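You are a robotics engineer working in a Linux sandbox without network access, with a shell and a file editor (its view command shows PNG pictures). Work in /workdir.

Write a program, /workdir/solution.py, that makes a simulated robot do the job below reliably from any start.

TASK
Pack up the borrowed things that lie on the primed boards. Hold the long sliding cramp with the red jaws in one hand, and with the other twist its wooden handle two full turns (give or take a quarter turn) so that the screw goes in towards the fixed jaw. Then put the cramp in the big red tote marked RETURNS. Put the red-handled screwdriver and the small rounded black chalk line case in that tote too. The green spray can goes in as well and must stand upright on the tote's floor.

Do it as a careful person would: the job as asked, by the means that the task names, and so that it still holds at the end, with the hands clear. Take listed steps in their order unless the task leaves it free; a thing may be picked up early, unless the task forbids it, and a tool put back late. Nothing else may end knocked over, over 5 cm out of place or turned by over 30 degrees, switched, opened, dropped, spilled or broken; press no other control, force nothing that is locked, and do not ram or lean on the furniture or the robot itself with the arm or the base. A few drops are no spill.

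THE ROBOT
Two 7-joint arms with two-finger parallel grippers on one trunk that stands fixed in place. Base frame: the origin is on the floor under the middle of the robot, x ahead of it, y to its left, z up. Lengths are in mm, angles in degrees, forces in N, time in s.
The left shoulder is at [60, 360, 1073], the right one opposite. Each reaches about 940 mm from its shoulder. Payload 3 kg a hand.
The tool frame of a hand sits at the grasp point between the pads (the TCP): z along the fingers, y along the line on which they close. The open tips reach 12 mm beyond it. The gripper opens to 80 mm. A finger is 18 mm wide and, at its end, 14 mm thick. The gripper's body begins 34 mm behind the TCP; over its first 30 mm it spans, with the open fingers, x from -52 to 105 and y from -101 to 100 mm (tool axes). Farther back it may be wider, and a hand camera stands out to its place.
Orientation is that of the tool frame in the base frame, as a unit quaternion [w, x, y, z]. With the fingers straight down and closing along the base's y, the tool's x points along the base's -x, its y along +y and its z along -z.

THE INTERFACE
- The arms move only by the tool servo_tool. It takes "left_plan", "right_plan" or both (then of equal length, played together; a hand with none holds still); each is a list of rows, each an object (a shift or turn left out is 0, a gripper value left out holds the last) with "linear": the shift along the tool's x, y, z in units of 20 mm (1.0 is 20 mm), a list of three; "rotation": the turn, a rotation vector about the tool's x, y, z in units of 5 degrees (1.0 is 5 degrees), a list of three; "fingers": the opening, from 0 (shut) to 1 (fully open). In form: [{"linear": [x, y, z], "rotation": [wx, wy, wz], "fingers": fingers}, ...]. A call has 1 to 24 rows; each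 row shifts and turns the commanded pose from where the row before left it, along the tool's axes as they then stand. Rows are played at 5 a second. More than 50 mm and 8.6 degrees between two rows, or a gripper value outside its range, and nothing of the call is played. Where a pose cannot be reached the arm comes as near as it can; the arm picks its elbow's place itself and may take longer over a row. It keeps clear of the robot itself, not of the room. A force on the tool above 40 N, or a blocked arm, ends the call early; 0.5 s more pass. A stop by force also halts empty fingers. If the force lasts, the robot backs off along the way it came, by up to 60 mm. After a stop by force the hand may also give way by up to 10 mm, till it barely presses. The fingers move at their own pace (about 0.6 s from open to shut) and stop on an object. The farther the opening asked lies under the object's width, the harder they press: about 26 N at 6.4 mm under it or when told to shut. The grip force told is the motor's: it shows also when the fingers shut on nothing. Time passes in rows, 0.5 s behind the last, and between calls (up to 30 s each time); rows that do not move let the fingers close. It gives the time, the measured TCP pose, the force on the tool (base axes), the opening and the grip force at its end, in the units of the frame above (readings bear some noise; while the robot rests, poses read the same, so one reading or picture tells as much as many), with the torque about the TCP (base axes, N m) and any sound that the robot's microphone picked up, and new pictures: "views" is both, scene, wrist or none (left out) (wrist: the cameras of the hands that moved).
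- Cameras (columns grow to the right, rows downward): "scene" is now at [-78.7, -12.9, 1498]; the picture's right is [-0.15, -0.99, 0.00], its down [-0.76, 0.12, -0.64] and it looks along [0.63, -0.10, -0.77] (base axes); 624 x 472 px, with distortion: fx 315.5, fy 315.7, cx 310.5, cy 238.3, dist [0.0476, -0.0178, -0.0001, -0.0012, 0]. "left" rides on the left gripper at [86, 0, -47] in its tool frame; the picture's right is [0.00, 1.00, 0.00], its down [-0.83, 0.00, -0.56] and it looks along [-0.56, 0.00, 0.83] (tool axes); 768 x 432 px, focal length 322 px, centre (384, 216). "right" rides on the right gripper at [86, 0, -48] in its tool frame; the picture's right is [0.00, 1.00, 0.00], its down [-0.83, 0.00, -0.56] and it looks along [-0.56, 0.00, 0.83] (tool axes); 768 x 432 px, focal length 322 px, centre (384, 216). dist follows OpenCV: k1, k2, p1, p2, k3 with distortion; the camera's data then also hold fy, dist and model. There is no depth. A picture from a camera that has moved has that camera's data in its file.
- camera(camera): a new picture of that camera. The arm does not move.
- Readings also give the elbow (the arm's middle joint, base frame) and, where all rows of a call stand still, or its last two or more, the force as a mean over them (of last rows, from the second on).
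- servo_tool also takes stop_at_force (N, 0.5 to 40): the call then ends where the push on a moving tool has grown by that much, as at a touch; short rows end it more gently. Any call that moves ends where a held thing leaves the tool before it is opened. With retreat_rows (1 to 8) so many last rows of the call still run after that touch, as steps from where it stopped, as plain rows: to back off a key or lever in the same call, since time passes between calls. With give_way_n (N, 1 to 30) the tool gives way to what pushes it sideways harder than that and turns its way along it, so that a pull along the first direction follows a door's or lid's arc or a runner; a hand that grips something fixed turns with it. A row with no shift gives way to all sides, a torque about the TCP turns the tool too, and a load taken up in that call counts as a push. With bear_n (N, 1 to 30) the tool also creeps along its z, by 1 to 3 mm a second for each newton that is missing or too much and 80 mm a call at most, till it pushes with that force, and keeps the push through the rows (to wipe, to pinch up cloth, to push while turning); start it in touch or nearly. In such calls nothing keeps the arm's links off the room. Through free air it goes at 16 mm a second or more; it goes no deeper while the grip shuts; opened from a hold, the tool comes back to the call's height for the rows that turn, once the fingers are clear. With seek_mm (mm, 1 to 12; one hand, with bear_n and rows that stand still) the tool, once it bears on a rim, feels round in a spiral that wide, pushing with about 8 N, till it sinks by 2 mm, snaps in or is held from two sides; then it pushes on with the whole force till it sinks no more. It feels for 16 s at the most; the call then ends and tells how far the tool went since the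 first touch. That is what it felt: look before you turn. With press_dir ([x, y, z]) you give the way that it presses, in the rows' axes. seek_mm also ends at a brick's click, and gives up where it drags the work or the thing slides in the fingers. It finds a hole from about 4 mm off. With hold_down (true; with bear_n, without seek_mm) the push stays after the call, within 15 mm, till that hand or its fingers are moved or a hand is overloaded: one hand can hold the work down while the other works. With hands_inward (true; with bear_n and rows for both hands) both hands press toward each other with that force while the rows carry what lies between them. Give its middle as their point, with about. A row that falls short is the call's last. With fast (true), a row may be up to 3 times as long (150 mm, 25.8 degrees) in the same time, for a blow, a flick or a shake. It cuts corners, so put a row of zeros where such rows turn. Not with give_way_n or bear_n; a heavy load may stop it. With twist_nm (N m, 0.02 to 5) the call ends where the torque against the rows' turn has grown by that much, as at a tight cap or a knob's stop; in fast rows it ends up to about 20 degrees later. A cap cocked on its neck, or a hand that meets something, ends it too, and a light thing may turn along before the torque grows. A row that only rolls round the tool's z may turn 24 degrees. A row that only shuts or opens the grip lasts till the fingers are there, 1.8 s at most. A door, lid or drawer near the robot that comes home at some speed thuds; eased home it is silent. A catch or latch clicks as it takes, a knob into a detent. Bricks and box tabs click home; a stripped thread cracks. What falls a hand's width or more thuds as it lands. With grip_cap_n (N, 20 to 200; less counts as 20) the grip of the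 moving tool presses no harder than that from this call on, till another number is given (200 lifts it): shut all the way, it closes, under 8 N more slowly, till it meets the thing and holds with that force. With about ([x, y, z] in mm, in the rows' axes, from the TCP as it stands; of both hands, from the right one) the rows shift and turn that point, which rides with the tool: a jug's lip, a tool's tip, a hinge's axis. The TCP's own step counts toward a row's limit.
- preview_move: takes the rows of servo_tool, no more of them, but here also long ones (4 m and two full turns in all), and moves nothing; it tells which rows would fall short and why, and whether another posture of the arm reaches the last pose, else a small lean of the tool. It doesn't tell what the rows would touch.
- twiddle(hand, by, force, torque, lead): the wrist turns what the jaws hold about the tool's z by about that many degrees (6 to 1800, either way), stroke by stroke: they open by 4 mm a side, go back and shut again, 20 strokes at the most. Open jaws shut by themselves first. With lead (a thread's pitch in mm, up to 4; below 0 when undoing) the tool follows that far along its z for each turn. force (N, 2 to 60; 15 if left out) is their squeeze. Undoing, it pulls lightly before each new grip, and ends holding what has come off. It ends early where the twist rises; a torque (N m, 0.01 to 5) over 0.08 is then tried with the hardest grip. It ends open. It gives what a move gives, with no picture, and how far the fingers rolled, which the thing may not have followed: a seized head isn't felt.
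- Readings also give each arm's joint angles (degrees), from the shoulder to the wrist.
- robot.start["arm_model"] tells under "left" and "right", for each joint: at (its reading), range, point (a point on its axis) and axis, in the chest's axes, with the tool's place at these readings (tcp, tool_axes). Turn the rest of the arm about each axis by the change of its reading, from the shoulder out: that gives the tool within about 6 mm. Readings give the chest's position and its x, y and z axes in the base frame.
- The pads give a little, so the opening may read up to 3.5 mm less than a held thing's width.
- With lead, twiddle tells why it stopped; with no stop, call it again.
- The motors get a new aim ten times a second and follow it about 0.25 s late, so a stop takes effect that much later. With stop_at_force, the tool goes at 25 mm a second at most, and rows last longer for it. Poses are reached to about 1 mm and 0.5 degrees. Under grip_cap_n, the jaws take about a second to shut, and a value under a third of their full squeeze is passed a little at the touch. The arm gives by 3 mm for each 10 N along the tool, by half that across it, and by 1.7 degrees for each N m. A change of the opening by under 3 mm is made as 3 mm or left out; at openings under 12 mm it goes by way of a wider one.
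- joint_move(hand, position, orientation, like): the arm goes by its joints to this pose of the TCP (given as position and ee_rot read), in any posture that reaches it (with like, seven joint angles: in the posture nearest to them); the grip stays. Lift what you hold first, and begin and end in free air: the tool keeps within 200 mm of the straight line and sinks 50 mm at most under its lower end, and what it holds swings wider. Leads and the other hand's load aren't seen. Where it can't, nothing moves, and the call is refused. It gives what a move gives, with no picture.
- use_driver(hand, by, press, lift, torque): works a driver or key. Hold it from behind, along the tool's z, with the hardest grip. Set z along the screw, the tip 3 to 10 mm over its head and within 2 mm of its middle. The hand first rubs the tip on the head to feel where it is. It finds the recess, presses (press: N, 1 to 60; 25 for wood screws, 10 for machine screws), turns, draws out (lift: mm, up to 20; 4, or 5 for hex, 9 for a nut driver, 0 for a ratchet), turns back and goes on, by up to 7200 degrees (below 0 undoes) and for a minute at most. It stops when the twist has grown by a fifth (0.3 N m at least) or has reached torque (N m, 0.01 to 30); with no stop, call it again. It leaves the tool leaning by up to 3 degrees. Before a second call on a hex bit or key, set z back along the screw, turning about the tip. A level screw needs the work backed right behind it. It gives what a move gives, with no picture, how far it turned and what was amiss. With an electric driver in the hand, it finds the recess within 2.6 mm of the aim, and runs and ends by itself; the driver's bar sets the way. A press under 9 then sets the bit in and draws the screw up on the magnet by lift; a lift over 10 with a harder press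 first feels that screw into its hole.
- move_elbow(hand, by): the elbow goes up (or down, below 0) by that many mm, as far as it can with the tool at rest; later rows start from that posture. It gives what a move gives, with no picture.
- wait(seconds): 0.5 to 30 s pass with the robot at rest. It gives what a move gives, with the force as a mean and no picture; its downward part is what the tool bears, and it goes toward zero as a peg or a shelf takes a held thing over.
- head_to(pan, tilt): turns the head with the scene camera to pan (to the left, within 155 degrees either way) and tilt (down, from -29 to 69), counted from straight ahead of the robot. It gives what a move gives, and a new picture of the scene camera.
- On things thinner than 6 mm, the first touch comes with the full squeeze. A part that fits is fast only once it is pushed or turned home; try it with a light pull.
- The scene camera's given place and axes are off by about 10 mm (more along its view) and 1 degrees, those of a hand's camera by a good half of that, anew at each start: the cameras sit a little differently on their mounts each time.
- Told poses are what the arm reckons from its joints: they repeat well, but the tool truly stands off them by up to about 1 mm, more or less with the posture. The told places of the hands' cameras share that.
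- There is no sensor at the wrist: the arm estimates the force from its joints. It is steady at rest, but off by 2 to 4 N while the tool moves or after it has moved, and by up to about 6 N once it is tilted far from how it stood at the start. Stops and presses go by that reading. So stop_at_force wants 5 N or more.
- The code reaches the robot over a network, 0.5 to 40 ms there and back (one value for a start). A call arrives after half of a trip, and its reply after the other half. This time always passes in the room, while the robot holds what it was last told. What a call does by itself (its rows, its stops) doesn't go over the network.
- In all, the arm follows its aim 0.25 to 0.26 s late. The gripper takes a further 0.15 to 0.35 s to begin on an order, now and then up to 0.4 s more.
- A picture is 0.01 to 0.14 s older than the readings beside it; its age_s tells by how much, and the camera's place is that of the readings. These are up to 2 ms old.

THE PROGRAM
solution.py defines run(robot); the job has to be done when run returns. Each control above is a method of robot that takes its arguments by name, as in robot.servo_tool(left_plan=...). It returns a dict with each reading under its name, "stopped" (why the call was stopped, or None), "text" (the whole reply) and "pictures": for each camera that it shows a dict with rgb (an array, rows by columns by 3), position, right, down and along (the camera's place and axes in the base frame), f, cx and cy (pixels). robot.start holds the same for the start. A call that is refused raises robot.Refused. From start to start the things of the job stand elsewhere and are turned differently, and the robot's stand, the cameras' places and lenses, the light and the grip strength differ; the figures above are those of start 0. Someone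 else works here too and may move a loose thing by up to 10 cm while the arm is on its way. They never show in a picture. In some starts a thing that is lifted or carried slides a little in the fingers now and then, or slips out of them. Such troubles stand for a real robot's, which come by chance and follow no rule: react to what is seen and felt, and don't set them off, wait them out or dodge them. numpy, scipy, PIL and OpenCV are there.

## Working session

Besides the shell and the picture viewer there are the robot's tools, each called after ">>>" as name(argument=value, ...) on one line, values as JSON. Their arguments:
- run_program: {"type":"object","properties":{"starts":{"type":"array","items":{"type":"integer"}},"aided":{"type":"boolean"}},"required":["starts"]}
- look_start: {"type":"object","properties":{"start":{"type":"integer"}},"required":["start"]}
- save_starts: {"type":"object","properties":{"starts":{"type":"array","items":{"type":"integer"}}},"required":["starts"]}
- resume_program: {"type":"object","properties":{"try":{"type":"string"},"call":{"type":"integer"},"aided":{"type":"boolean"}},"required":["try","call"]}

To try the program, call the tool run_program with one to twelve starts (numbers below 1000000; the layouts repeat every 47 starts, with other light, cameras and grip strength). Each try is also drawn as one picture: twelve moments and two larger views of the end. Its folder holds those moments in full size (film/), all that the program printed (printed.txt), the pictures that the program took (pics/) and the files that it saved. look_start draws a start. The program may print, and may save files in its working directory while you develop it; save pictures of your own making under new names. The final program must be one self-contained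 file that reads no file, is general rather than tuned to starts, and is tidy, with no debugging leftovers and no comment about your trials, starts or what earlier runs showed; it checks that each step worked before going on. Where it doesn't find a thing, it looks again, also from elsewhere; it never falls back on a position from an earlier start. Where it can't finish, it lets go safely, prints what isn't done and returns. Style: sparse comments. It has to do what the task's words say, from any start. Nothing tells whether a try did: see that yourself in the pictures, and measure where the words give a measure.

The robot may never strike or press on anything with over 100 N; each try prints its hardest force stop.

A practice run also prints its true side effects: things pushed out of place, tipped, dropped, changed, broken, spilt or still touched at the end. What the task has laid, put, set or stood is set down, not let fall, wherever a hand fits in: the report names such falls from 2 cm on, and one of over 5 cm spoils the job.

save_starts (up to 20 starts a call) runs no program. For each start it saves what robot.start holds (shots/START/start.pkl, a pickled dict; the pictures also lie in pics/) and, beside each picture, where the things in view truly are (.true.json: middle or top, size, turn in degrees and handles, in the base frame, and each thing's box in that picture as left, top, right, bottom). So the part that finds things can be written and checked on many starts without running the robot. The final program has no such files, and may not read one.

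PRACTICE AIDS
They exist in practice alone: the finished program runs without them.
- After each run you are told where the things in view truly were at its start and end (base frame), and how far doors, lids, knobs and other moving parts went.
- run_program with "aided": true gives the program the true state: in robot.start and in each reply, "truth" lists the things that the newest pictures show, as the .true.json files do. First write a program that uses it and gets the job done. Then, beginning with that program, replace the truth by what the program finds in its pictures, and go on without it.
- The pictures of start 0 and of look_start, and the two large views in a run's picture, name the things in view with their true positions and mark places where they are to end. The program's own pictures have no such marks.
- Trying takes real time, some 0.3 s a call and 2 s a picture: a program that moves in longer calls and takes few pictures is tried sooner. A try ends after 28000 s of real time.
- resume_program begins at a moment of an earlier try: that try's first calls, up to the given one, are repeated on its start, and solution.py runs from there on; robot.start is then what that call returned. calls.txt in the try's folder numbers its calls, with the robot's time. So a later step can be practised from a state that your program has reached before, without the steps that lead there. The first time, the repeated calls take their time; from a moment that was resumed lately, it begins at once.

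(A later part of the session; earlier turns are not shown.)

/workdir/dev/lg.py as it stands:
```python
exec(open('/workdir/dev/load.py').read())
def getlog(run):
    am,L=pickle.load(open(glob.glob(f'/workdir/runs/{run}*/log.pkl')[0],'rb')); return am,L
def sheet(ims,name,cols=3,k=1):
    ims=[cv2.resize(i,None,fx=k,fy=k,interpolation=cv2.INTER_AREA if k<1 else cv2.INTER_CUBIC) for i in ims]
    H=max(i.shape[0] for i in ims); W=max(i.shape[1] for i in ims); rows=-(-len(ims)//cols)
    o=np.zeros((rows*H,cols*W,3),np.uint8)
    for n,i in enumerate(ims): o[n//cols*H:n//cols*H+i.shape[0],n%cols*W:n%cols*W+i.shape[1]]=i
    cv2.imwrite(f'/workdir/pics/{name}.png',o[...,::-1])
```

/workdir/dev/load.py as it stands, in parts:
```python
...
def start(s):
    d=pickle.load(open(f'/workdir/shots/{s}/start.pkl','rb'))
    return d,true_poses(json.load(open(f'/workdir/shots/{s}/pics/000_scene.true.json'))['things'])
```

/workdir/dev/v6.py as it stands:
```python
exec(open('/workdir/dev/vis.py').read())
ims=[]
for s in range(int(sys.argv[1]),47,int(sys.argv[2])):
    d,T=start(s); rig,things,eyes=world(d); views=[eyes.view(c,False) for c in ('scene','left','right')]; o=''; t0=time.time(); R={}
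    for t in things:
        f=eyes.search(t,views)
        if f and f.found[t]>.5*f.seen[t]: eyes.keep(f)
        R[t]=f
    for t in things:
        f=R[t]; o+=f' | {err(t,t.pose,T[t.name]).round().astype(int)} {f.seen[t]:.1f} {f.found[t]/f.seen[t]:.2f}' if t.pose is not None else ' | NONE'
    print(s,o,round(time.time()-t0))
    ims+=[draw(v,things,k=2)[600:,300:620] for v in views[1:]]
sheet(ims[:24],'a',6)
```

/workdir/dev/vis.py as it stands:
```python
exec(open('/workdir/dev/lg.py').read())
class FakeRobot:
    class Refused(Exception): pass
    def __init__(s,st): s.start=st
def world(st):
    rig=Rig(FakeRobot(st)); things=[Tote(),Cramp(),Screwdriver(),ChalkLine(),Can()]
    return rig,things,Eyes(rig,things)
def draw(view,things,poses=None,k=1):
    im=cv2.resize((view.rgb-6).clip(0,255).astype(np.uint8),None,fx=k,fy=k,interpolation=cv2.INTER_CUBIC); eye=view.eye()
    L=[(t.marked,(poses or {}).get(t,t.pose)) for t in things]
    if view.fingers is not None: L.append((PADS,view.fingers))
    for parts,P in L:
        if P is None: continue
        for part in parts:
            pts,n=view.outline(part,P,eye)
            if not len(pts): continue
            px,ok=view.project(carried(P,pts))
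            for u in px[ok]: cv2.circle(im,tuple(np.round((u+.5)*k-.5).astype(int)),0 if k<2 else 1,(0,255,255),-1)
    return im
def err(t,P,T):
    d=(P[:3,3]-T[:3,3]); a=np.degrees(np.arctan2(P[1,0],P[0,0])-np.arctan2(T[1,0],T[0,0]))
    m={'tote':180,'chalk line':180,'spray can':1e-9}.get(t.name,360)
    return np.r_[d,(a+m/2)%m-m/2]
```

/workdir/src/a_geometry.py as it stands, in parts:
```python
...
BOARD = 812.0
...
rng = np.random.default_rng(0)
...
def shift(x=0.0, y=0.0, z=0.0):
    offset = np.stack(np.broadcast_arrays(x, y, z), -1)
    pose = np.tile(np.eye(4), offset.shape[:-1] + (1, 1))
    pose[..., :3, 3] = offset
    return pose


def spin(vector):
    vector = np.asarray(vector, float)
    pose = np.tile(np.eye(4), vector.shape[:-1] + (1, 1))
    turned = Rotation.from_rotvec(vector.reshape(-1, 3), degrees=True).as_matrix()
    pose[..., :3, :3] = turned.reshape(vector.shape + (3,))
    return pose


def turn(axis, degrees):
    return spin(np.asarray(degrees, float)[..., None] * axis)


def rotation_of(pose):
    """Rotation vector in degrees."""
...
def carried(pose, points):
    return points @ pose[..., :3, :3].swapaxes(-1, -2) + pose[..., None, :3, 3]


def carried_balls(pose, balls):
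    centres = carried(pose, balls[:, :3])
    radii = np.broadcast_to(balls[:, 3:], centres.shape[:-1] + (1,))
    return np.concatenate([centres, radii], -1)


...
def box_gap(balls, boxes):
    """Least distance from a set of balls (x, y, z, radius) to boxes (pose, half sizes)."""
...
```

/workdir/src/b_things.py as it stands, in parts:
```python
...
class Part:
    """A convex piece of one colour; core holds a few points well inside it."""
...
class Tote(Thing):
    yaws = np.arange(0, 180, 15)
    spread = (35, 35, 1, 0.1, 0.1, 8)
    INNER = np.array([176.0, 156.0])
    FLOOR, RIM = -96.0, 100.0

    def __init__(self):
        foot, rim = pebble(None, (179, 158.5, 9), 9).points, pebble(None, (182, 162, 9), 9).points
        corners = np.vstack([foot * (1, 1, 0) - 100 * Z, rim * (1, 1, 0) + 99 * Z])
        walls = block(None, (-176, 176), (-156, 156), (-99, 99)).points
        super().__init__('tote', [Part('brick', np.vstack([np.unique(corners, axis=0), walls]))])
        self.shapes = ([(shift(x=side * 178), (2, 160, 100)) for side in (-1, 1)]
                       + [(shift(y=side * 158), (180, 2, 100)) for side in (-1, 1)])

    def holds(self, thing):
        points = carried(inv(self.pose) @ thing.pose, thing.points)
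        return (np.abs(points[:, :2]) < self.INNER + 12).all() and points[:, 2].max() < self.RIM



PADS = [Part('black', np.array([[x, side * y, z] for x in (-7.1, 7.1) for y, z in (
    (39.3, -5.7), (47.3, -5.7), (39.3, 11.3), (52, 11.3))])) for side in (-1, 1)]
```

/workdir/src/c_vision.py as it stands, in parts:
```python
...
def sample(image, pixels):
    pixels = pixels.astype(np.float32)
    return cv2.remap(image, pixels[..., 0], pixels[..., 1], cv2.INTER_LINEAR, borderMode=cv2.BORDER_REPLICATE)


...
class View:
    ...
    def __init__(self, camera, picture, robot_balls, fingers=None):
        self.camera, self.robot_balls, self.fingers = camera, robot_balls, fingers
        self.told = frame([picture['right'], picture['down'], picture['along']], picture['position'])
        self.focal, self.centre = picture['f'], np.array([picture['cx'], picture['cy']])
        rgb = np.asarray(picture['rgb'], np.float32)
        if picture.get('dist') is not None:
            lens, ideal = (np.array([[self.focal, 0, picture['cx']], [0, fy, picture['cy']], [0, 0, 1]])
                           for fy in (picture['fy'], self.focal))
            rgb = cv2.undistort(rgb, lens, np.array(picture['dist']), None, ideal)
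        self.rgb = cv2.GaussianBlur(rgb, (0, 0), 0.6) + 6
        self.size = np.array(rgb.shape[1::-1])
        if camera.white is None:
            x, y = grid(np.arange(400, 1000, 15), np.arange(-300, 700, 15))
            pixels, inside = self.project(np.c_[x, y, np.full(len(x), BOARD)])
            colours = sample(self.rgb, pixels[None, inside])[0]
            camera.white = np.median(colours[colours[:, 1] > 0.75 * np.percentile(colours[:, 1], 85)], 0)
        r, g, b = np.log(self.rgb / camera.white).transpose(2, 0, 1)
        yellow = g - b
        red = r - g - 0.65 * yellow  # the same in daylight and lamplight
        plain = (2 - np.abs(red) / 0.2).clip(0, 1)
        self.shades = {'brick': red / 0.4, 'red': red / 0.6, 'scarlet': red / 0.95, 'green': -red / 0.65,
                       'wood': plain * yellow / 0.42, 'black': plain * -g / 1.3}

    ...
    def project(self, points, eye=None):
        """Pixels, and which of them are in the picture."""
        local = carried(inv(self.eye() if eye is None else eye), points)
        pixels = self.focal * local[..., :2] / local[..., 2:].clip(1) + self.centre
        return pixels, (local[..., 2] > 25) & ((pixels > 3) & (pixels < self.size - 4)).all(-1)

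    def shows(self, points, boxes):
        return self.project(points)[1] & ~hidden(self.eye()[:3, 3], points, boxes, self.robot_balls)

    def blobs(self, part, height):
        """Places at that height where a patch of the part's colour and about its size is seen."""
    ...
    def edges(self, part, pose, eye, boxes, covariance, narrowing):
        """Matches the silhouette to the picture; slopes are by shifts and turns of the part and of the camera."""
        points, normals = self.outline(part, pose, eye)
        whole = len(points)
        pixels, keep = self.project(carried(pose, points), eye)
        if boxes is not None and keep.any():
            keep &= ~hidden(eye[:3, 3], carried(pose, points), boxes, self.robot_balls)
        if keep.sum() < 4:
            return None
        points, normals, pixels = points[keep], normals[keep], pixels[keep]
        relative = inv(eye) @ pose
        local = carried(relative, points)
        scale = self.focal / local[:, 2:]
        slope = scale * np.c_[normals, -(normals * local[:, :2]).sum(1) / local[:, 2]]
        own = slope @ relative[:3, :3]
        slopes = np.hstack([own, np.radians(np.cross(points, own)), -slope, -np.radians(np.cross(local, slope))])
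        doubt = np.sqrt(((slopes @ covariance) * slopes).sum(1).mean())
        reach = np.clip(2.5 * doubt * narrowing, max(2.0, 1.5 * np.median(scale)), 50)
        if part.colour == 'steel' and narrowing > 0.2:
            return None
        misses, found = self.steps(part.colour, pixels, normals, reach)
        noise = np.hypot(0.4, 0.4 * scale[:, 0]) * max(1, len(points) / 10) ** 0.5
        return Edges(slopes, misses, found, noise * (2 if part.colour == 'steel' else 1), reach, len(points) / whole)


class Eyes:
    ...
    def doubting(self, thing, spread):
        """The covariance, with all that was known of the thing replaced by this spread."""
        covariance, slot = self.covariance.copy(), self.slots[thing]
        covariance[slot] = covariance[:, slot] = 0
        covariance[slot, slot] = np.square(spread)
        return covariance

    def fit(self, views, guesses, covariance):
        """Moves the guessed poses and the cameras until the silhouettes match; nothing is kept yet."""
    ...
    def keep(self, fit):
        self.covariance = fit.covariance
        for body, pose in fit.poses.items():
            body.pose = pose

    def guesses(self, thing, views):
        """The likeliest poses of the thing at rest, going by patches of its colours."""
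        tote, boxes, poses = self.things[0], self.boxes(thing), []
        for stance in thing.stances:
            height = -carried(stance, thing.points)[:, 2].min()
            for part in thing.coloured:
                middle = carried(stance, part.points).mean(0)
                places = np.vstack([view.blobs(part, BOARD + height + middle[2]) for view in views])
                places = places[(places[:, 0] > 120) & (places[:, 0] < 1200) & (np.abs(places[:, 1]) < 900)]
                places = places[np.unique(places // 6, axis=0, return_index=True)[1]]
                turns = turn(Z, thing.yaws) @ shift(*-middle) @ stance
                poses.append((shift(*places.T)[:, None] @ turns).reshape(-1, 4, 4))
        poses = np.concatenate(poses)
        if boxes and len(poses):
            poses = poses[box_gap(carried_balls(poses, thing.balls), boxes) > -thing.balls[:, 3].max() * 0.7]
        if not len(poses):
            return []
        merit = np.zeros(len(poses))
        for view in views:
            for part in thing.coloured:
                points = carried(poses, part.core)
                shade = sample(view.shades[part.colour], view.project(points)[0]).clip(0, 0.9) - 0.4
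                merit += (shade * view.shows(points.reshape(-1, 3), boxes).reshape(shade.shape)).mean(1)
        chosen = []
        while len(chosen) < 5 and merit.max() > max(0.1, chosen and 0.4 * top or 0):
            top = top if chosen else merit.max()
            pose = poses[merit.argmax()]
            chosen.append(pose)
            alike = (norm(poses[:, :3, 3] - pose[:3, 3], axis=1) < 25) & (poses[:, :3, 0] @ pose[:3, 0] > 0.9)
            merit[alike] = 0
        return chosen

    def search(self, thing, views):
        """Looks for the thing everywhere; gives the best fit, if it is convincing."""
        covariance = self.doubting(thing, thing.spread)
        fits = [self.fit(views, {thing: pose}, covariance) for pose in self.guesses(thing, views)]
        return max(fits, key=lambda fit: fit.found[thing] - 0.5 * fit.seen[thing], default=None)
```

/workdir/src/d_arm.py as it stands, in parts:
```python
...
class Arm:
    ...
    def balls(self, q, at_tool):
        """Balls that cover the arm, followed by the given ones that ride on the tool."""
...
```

View /workdir/pics/a.png

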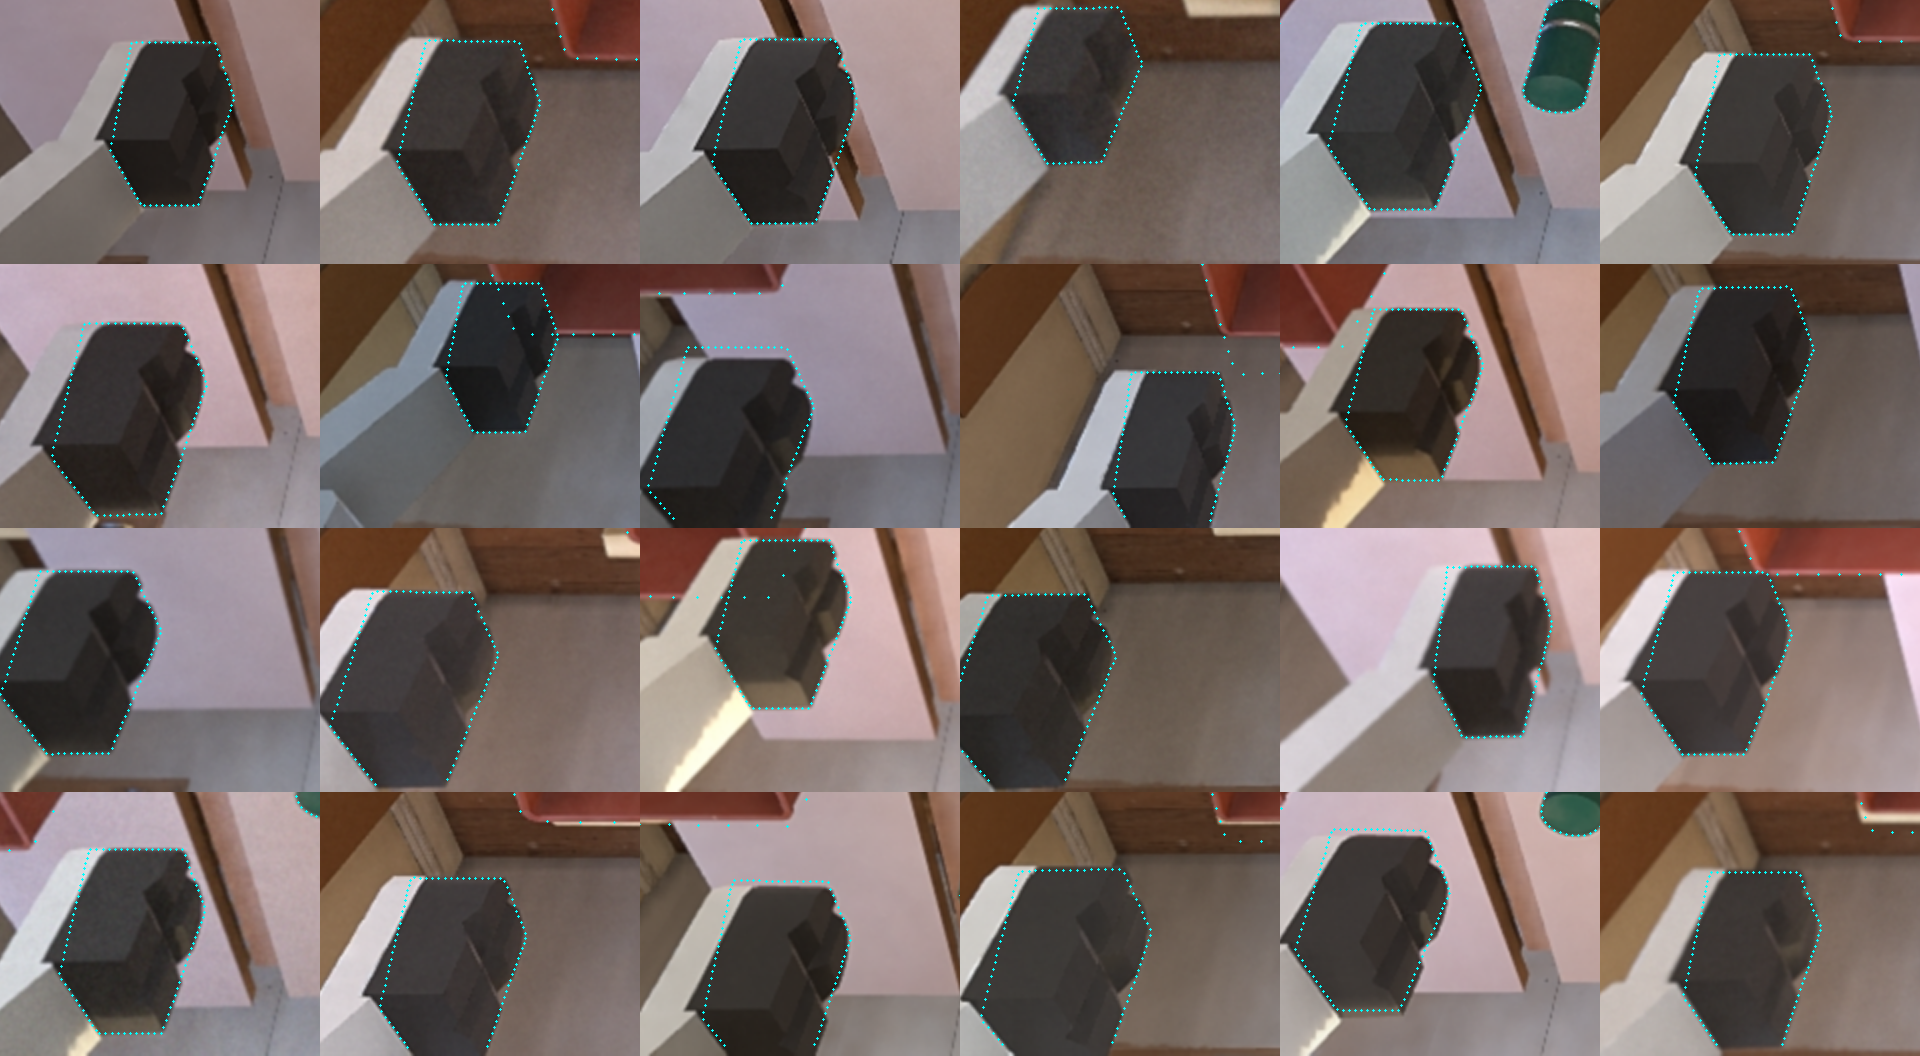

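```bash
cd /workdir; python3 - <<'E'
s=open('/workdir/src/c_vision.py').read()
s=s[:s.index("    def guesses(self")]+'''    def guesses(self, thing, views):
        """The likeliest poses of the thing at rest, going by patches of its colours."""
        boxes, poses = self.boxes(thing), []
        for stance in thing.stances:
            height = -carried(stance, thing.points)[:, 2].min()
            for part in thing.coloured:
                middle = carried(stance, part.core).mean(0)
                places = np.vstack([view.blobs(part, BOARD + height + middle[2]) for view in views])
                places = places[(places[:, 0] > 120) & (places[:, 0] < 1200) & (np.abs(places[:, 1]) < 900)]
                places = places[np.unique(places // 8, axis=0, return_index=True)[1]]
                turns = turn(Z, thing.yaws) @ shift(*-middle) @ stance
                poses += list((shift(*places.T)[:, None] @ turns).reshape(-1, 4, 4))
        for size in (1.5, 0.8, 0.4, 0):
            if not poses:
                break
            tries = np.array(poses)
            if size < 1.5:
                x, y, yaw = rng.normal(size=(3, 60, 1)) * np.take(thing.spread, (0, 1, 5))[:, None, None] * (size + 0.3)
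                tries = np.concatenate([tries, *(shift(x, y) @ tries @ spin(yaw[..., None] * tries[:, 2, :3]))])
            merit = np.zeros(len(tries))
            for view in views:
                for part in thing.coloured:
                    points = carried(tries, part.core)
                    shade = sample(view.shades[part.colour], view.project(points)[0]).clip(0, 0.9) - 0.4
                    merit += (shade * view.shows(points.reshape(-1, 3), boxes).reshape(shade.shape)).mean(1)
            merit[box_gap(carried_balls(tries, thing.balls), boxes) < -0.7 * thing.balls[:, 3].min()] = 0
            poses, least = [], max(0.1, 0.4 * merit.max())
            while len(poses) < (8 if size else 4) and merit.max() > least:
                pose = tries[merit.argmax()]
                poses.append(pose)
                merit[(norm(tries[:, :3, 3] - pose[:3, 3], axis=1) < 25) & (tries[:, :3, 0] @ pose[:3, 0] > 0.9)] = 0
        return poses

    def search(self, thing, views):
        """Looks for the thing everywhere; gives the best fit, if it is convincing."""
        covariance = self.doubting(thing, thing.spread)
        fits = [self.fit(views, {thing: pose}, covariance) for pose in self.guesses(thing, views)]
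        return max(fits, key=lambda fit: fit.found[thing] - 0.5 * fit.seen[thing], default=None)
'''
s=s.replace("(2 if part.colour == 'steel' else 1)","(3 if part.colour == 'steel' else 1)")
open('/workdir/src/c_vision.py','w').write(s)
s=open('/workdir/src/b_things.py').read()
s=s[:s.index("PADS =")]+'''PADS = [Part('black', np.array([[x, side * y, z] for x in (-7.1, 7.1) for y, z in (
    (39.3, -5.7), (48 + x / 10, -5.7), (39.3, 11.3), (50, 11.3))])) for side in (-1, 1)]
'''
open('/workdir/src/b_things.py','w').write(s)
s=open('/workdir/dev/v6.py').read()
s=s.replace("    for t in things:\n        f=R[t]","""    eyes.covariance=world(d)[2].covariance
    for t in things: eyes.covariance=eyes.doubting(t,t.spread)
    f=eyes.fit(views,{t:t.pose for t in things if t.pose is not None},eyes.covariance); eyes.keep(f); R={t:f for t in things}
    for t in things:\n        f=R[t]""")
s=s.replace("    print(s,o","    bad=any(t.pose is None or np.abs(err(t,t.pose,T[t.name])).max()>3.5 for t in things)\n    if bad: print(s,o")
open('/workdir/dev/v6.py','w').write(s)
E
(python3 dev/v6.py 1 2 > /tmp/o1 &  python3 dev/v6.py 0 2; wait; cat /tmp/o1)
```

```text
12  | [ 3 -2  1  0] 2.2 0.90 | [ 4  0 -1  0] 4.0 0.90 | [ 3 -2 -1  0] 5.3 0.86 | [ 5 -2 -2  0] 3.0 0.99 | [ 5 -3 -1  0] 3.0 0.93 4
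20  | [ 7 -3  0  0] 2.6 0.82 | [ 6 -1  1  0] 4.8 0.88 | [ 6 -2 -3  0] 6.0 0.72 | [ 6 -2  0  0] 3.0 1.00 | [ 5 -2  2  0] 3.0 0.93 5
22  | [ 7 -1  1  0] 2.4 0.86 | [7 0 2 0] 4.8 0.89 | [ 7  0 -1  0] 6.0 0.81 | [ 7 -1  0  0] 3.0 1.00 | [6 0 3 0] 3.0 0.85 4
24  | [3 0 1 0] 2.4 0.88 | [5 1 1 0] 7.5 0.88 | [5 0 0 0] 6.0 0.75 | NONE | [4 0 3 0] 3.0 0.91 5
26  | [11  0  0  0] 2.6 0.79 | NONE | [6 1 1 0] 5.9 0.94 | [8 2 0 0] 3.0 1.00 | [6 3 1 0] 3.0 0.91 4
30  | [11  0  0  1] 2.5 0.86 | [ 5 -3  0  1] 6.1 0.95 | [5 1 0 1] 6.0 0.84 | [6 2 1 0] 3.0 1.00 | [4 3 1 0] 3.0 0.86 4
32  | [ 5 -3  0  0] 2.5 0.86 | [ 3 -2 -1  0] 4.0 0.91 | [ 1 -2 -1  0] 6.0 0.91 | [ 2 -2  0  0] 3.0 0.88 | [ 3 -2 -1  0] 3.0 0.91 4
36  | [ 8 -1  0  0] 2.2 0.94 | [ 5 -2  0  1] 4.5 0.95 | [ 6 -1 -1  0] 5.6 0.87 | [6 0 0 0] 3.0 1.00 | [9 2 1 0] 3.0 0.87 5
38  | [ 5 -1  0  0] 2.5 0.95 | [ 5 -1 -1  0] 9.2 0.89 | [5 0 0 0] 6.0 0.72 | [ 5 -1  0  0] 3.0 0.99 | [6 0 2 0] 2.6 0.93 5
40  | [25  2  0  0] 2.4 0.70 | NONE | NONE | [18  4 -1  2] 3.0 0.70 | [16  8  4  0] 2.0 0.92 4
42  | [12 -7 -1  0] 2.3 0.64 | [ 8 -6 -1  0] 4.0 0.89 | [ 5 -6  0  0] 6.0 0.82 | [ 7 -5 -2  0] 3.0 1.00 | [12 -3 -4  0] 2.6 0.82 4
44  | [18  0  0  1] 2.5 0.65 | [ 7 -4  3  2] 5.3 0.90 | [ 7 -1  0  0] 6.0 0.76 | [11  2 -1  2] 3.0 1.00 | [13  6 -2  0] 3.0 0.75 4
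46  | [ 8 -1  0  0] 2.6 0.89 | [ 4 -3  0  1] 6.2 0.95 | [ 4 -2  0  1] 6.0 0.77 | [ 5 -2  1  0] 2.5 0.91 | [ 7  1 -1  0] 3.0 0.95 4
1  | [11 -3  0  0] 2.5 0.67 | [ 9 -2  0  0] 5.3 0.82 | [11 -2 -1  1] 6.0 0.68 | [13 -1 -1  0] 3.0 1.00 | [12 -2  2  0] 2.5 0.91 5
3  | [3 0 0 0] 2.6 0.94 | [ 4  1 -1  0] 6.8 0.90 | [ 4  1 -1  0] 6.0 0.76 | [3 0 0 0] 3.0 1.00 | [3 1 1 0] 3.0 0.84 5
5  | [11 -3  1  0] 2.3 0.78 | [ 9 -2  0  0] 7.6 0.80 | [ 7 -2  1  0] 6.0 0.90 | [16 -1 -2 -1] 3.0 1.00 | [16  0 -1  0] 2.0 0.88 5
9  | [12  1  1  0] 2.3 0.64 | [ 8 -1 -2  1] 6.3 0.77 | [8 0 0 1] 6.0 0.82 | [11  1 -1  0] 3.0 1.00 | [8 1 1 0] 3.0 0.94 4
11  | [ 2 -2  0 -1] 2.4 0.85 | [ 6  3  1 -1] 6.3 0.93 | [ 5 -1  0  0] 6.0 0.95 | [ 6 -2  0 -1] 3.0 1.00 | [ 5 -1  1  0] 3.0 0.91 5
13  | [ 4 -1  0  0] 2.6 0.88 | [ 3 -1  0  0] 8.6 0.89 | [ 2 -1  0  0] 6.0 0.75 | [3 0 1 0] 3.0 1.00 | [4 1 1 0] 2.5 0.88 4
15  | [ 3 -2  1  0] 2.3 0.96 | [ 3 -3  1  1] 4.6 0.85 | [ 4 -2 -1  0] 5.0 0.88 | [ 4 -1  1  0] 2.8 0.97 | [ 3 -1  1  0] 3.0 0.92 4
19  | [37 -9 -1  1] 2.2 0.46 | [ 14 -10   1  -1] 4.5 0.81 | [16 -9 -1  1] 5.3 0.75 | NONE | [15 -7 -3  0] 3.0 0.81 4
27  | [ 8 -3  1  0] 2.6 0.81 | [ 7 -1  1  0] 8.5 0.86 | [ 8 -2 -1  0] 6.0 0.79 | [ 8 -2  0  0] 3.0 1.00 | [18 -3 -3  0] 3.0 0.86 5
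29  | [47 -8 -1 -1] 2.5 0.59 | [14 -4  3  1] 7.8 0.74 | [15 -4  0  0] 6.0 0.73 | NONE | [17  0  2  0] 3.0 0.80 5
31  | [ 5 -2  1  0] 2.4 0.96 | [ 5 -4  2  0] 5.8 0.87 | [ 6 -1 -1  1] 6.0 0.79 | [ 7 -2  0  1] 3.0 0.99 | [ 8 -1  1  0] 2.8 0.88 4
33  | [ 5 -1  1  0] 2.5 0.94 | [6 0 0 0] 8.9 0.88 | [ 7 -1 -1  0] 6.0 0.82 | [  1 729  -1  15] 2.0 0.57 | [ 5 -1  1  0] 3.0 0.91 5
41  | [21 -1 -1  0] 2.4 0.63 | NONE | [7 2 3 0] 6.0 0.80 | NONE | [17  4  1  0] 2.0 0.80 5
```

```bash
cd /workdir; cat > dev/v7.py <<'E'
exec(open('/workdir/dev/vis.py').read())
ims=[]
for s in (29,19,1):
    d,T=start(s); rig,things,eyes=world(d); views=[eyes.view(c,False) for c in ('scene','left','right')]; t=things[0]
    for g in eyes.guesses(t,views):
        f=eyes.fit(views,{t:g},eyes.doubting(t,t.spread)); print(s,err(t,g,T['tote']),err(t,f.poses[t],T['tote']),round(f.found[t]/f.seen[t],2))
    eyes.keep(eyes.search(t,views))
    for c in eyes.cameras.values(): print(c.name,c.pose[:3,3],rotation_of(c.pose)*10,c.white)
    ims+=[draw(v,things,k=2) for v in views]
sheet(ims,'a',3,.42)
E
python3 dev/v7.py
```

```text
29 [15.2 -5.8  0.   0. ] [41.4 -4.2 -1.4 -0.5] 0.69
29 [ 7.  -4.   0.  -2.6] [40.7 -3.7 -1.5 -0.4] 0.69
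29 [ 33.9 -23.2   0.  -10. ] [40.6 -3.5 -1.4 -0.5] 0.61
29 [ 30.2 -26.2   0.  -10.1] [40.6 -3.5 -1.4 -0.4] 0.66
scene [  6.  -13.1  37. ] [12.6  1.7 -4.6] [195.9 164.7 150.8]
right [ 1.5 -0.3  4.2] [ 5.9 -3.5 -4.8] [195.4 165.  152.2]
left [ 2.9 -2.9  0.1] [-23.1   0.9  -7.6] [229.1 195.4 177.9]
19 [36.1  7.7  0.  -1.1] [33.  -5.4 -1.4 -0.1] 0.75
19 [27.6 13.3  0.   0.3] [32.4 -5.6 -1.3 -0.1] 0.75
19 [ 34.5 -13.3   0.  -10.6] [32.4 -3.  -1.2  0. ] 0.61
19 [ 8.1  4.9  0.  -2. ] [32.3 -5.4 -1.3 -0.1] 0.74
scene [ 6.8 -3.7 26.6] [-0.1 10.6  2.6] [164.8 138.3 123.4]
right [-0.8  3.2 -1.4] [ 9.4 -2.5  1.5] [161.5 145.4 135.9]
left [-4.7 -2.6  4.4] [-18.8   2.2 -17.4] [178.6 149.7 135.3]
1 [ 25.7 -15.4   0.   -2.1] [29.5 -4.8 -1.1 -0.3] 0.75
1 [ 19.1 -11.9   0.   -4. ] [29.6 -4.7 -1.1 -0.3] 0.75
1 [-5.1  0.6  0.  -2. ] [29.4 -4.8 -1.1 -0.3] 0.75
1 [ 0.  -6.4  0.  -7.5] [29.3 -4.6 -1.1 -0.3] 0.75
scene [ 2.5 -8.5  8.5] [11.5  2.7 -5.9] [199.5 164.3 143.9]
right [4.9 3.7 5.9] [ 4.4 -3.3  1.3] [218.2 175.2 150.2]
left [-1.8 -2.  14.2] [-17.    3.6  -8. ] [198.6 162.1 142.8]
```

View /workdir/pics/a.png

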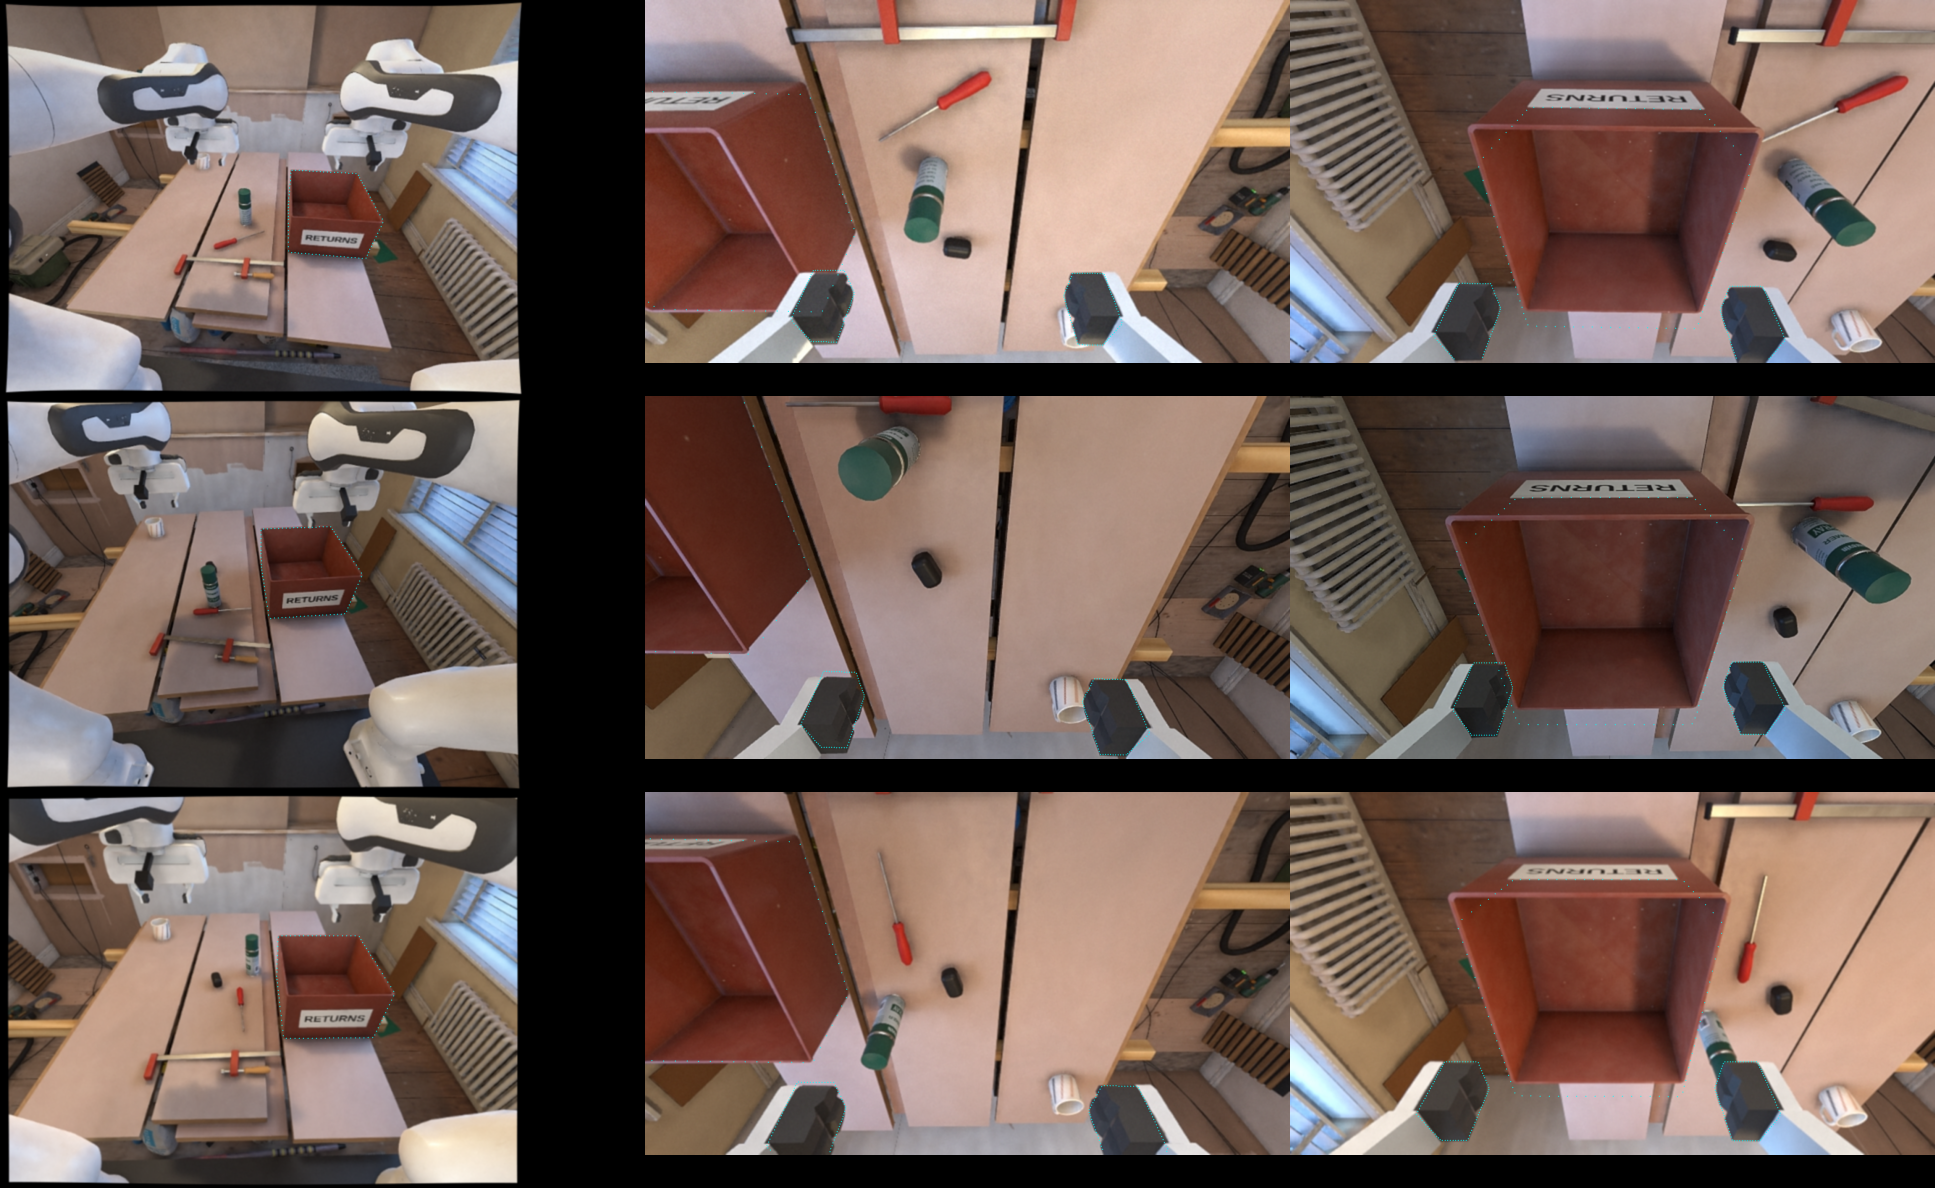

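```bash
cd /workdir; python3 - <<'E'
s=open('/workdir/src/c_vision.py').read()
s=s.replace('''        self.shades = {'brick': red / 0.4,''','''        shapes = cv2.findContours((red > 0.2).view(np.uint8), cv2.RETR_EXTERNAL, cv2.CHAIN_APPROX_SIMPLE)[0]
        filled = cv2.erode(cv2.drawContours(np.zeros_like(red), shapes, -1, 1, cv2.FILLED), np.ones((5, 5)))
        self.shades = {'brick': np.maximum(red / 0.4, filled),''')
s=s.replace("np.take(thing.spread, (0, 1, 5))[:, None, None] * (size + 0.3)","np.reshape((wide, wide, thing.spread[5]), (3, 1, 1)) * size")
s=s.replace("        for size in (1.5, 0.8, 0.4, 0):","        wide = max(7, 0.2 * thing.shapes[0][1].max())\n        for size in (0, 1.5, 0.7, 0.3):").replace("if size < 1.5:","if size:").replace("(8 if size else 4)","(4 if size == 0.3 else 8)")
open('/workdir/src/c_vision.py','w').write(s)
s=open('/workdir/src/b_things.py').read()
s=s.replace("(35, 35, 1, 0.1, 0.1, 8)","(14, 14, 1, 0.1, 0.1, 4)")
open('/workdir/src/b_things.py','w').write(s)
E
(python3 dev/v6.py 1 2 > /tmp/o1 &  python3 dev/v6.py 0 2; wait; cat /tmp/o1)
```

```text
Traceback (most recent call last):
  File "/workdir/dev/v6.py", line 6, in <module>
    f=eyes.search(t,views)
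  File "/workdir/src/c_vision.py", line 262, in search
    fits = [self.fit(views, {thing: pose}, covariance) for pose in self.guesses(thing, views)]
                                                                   ~~~~~~~~~~~~^^^^^^^^^^^^^^
  File "/workdir/src/c_vision.py", line 237, in guesses
    wide = max(7, 0.2 * thing.shapes[0][1].max())
                        ^^^^^^^^^^^^^^^^^^^^^^
AttributeError: 'tuple' object has no attribute 'max'
Traceback (most recent call last):
  File "/workdir/dev/v6.py", line 6, in <module>
    f=eyes.search(t,views)
  File "/workdir/src/c_vision.py", line 262, in search
    fits = [self.fit(views, {thing: pose}, covariance) for pose in self.guesses(thing, views)]
                                                                   ~~~~~~~~~~~~^^^^^^^^^^^^^^
  File "/workdir/src/c_vision.py", line 237, in guesses
    wide = max(7, 0.2 * thing.shapes[0][1].max())
                        ^^^^^^^^^^^^^^^^^^^^^^
AttributeError: 'tuple' object has no attribute 'max'
```

```bash
cd /workdir; sed -i 's/wide = max(7, 0.2 \* thing.shapes\[0\]\[1\].max())/wide = max(6, 0.1 * np.ptp(thing.points[:, 1]))/' src/c_vision.py
(python3 dev/v6.py 1 2 > /tmp/o1 &  python3 dev/v6.py 0 2; wait; cat /tmp/o1)
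```

```text
12  | [ 2 -2  1  0] 2.2 0.90 | [ 3  0 -1  0] 4.0 0.91 | [ 3 -1 -1  0] 5.3 0.88 | [ 4 -2 -2  0] 3.0 0.99 | [ 5 -2 -1  0] 3.0 0.93 4
20  | [13 -4 -2  0] 2.6 0.71 | NONE | [ 6 -3 -2  0] 6.0 0.74 | [ 6 -2  1  0] 3.0 1.00 | [ 6 -1  2  0] 3.0 0.95 4
24  | [2 0 1 0] 2.4 0.89 | [3 0 0 0] 7.5 0.89 | [2 0 0 0] 6.0 0.77 | NONE | [2 0 1 0] 3.0 0.92 4
26  | [10  0  0  0] 2.6 0.77 | NONE | [4 1 1 0] 5.9 0.96 | [6 1 0 0] 3.0 1.00 | [4 2 1 0] 3.0 0.91 5
30  | [9 0 0 1] 2.5 0.83 | [ 3 -3  1  1] 6.1 0.95 | [ 3  0 -1  1] 6.0 0.84 | [4 1 1 0] 3.0 1.00 | [2 2 0 0] 3.0 0.87 4
32  | [ 5 -3  0  0] 2.5 0.86 | [ 3 -2 -1  0] 4.0 0.90 | [ 2 -2 -1  0] 6.0 0.91 | [ 2 -2  0  0] 3.0 0.89 | [ 3 -2 -1  0] 3.0 0.89 5
42  | [ 5 -3  0  0] 2.3 0.75 | [ 5 -3 -1  0] 4.0 0.89 | [ 4 -3 -1  0] 6.0 0.82 | [ 4 -3 -2  0] 3.0 1.00 | [ 7 -3 -3  0] 2.6 0.77 4
44  | [10  0  0  0] 2.5 0.75 | [ 4 -2  2  1] 5.3 0.90 | [ 5  0 -1  0] 6.0 0.78 | [ 8  1 -1  1] 3.0 1.00 | [9 3 0 0] 3.0 0.82 5
46  | [ 9 -2 -1  0] 2.6 0.88 | [ 4 -3  0  1] 6.2 0.95 | [ 5 -1  0  1] 6.0 0.77 | [ 5 -2  1  0] 2.5 0.91 | [ 7  1 -1  0] 3.0 0.95 4
5  | [1 0 1 0] 2.3 0.91 | [ 2  0 -1  0] 7.5 0.87 | [1 0 0 0] 6.0 0.94 | [2 0 0 0] 3.0 1.00 | [4 0 0 0] 2.0 0.88 5
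21  | [ 0 -1  0  0] 2.4 0.93 | NONE | [ 0  0 -1  0] 5.7 0.92 | [-1 -1  0 -1] 3.0 1.00 | [ 1  0 -1  0] 3.0 0.76 4
27  | [ 4 -2  0  0] 2.6 0.88 | [ 4 -2  1  0] 8.4 0.87 | [ 5 -2 -1  0] 6.0 0.79 | [ 5 -2 -1  0] 3.0 1.00 | [14 -2 -4  0] 3.0 0.86 4
29  | [ 1 -3  0  0] 2.5 0.89 | [ 3 -2 -1  0] 7.5 0.86 | [ 3 -3 -1 -1] 6.0 0.92 | NONE | [ 4 -2 -1  0] 3.0 0.92 5
33  | [ 0 -1  1  0] 2.5 0.92 | [ 0  0 -1  0] 9.0 0.89 | [ 0 -1 -1  0] 6.0 0.80 | [ -5 724  -1  15] 2.0 0.60 | [ 0 -1  0  0] 3.0 0.93 5
```

```bash
cd /workdir; sed -i 's/for s in (29,19,1)/for s in eval(sys.argv[1])/; s/^    for g in eyes.guesses(t,views):/    for g in []:/' dev/v7.py; python3 - <<'E'
s=open('/workdir/dev/v7.py').read()
s=s.replace("    eyes.keep(eyes.search(t,views))\n","""    for t in things:
        f=eyes.search(t,views); print(t.name,f and (err(t,f.poses[t],T[t.name]),round(f.seen[t],1),round(f.found[t]/f.seen[t],2)))
        if f and f.found[t]>.5*f.seen[t]: eyes.keep(f)
""")
open('/workdir/dev/v7.py','w').write(s)
E
python3 dev/v7.py 20,26,24,29
```

```text
tote (array([18.3, -5.9, -1.2,  0. ]), 2.6, np.float64(0.77))
cramp (array([ 611.2, -570.2,    1.4,   57.7]), 5.0, np.float64(0.11))
screwdriver (array([12.5, -1.2, -4.7,  0.7]), 6.0, np.float64(0.71))
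chalk line (array([8.7, 2.9, 2.4, 1.5]), 3.0, np.float64(0.73))
spray can (array([13.7,  4.3,  0.7, -0. ]), 2.9, np.float64(0.85))
scene [ 1.6 -9.4 29.4] [ 10.2  -0.5 -18.4] [198.1 160.6 136.7]
right [-0.7  2.7 13.6] [-2.6  3.1  7.8] [201.  164.7 141.9]
left [-3.2 -4.3  6. ] [ -9.8   2.7 -10.8] [192.9 156.1 130. ]
tote (array([8.9, 1.2, 0.1, 0.1]), 2.6, np.float64(0.83))
cramp (array([ 436.7, -311.7,    2.3,  112.4]), 4.4, np.float64(0.05))
screwdriver (array([4.2, 0.7, 0.4, 0.4]), 5.9, np.float64(0.91))
chalk line (array([3.2, 1.5, 0.3, 0.1]), 3.0, np.float64(1.0))
spray can (array([ 3.4,  2.5,  0.5, -0. ]), 3.0, np.float64(0.91))
scene [ 3.8 -2.1  6.8] [-1.4  9.5  5.5] [220.1 192.2 173. ]
right [1.5 4.  5.6] [ 1.2 -0.7  2.6] [236.2 194.  170.7]
left [-3.5  0.1 -8.7] [ -3.4   0.7 -10.1] [239.9 194.  167.7]
tote (array([ 1.1,  0.7,  0.5, -0.2]), 2.4, np.float64(0.9))
cramp (array([ 2.1,  0.7,  0.9, -0. ]), 7.5, np.float64(0.87))
screwdriver (array([ 1.7,  0.2,  0.1, -0.1]), 6.0, np.float64(0.75))
chalk line (array([-111. ,  796.4,    0.4,   29.4]), 2.0, np.float64(0.4))
spray can (array([ 2.5, -0.4,  1.2, -0. ]), 3.0, np.float64(0.91))
scene [-6.5  0.7  3. ] [-4.  -8.3 -1.7] [215.  179.6 153.8]
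right [-4.5 -5.1  1.1] [ 3.6 -2.3  1.1] [235.6 194.7 165.6]
left [-4.4  3.1  4.1] [-4.1 -0.1 -0.7] [192.2 150.6 124.7]
tote (array([ 0.4, -3.6, -0. , -0.4]), 2.5, np.float64(0.88))
cramp (array([ 2.4, -2. , -0.8, -0. ]), 7.5, np.float64(0.87))
screwdriver (array([ 1.9, -3. , -0.8, -0.6]), 6.0, np.float64(0.89))
chalk line (array([-415.6, -848.9,    0. ,  -44.1]), 2.0, np.float64(0.23))
spray can (array([ 2.4, -2.3, -0.8,  0. ]), 3.0, np.float64(0.92))
scene [ 9.7 -2.5  6.5] [ 6.3 -1.9 -1.1] [195.9 164.7 150.8]
right [ 1.  -1.4  5.2] [-2.3 -2.  -6.6] [195.4 165.  152.2]
left [ 5.  -0.5 -1.3] [-6.3 -5.6  1.8] [229.1 195.4 177.9]
```

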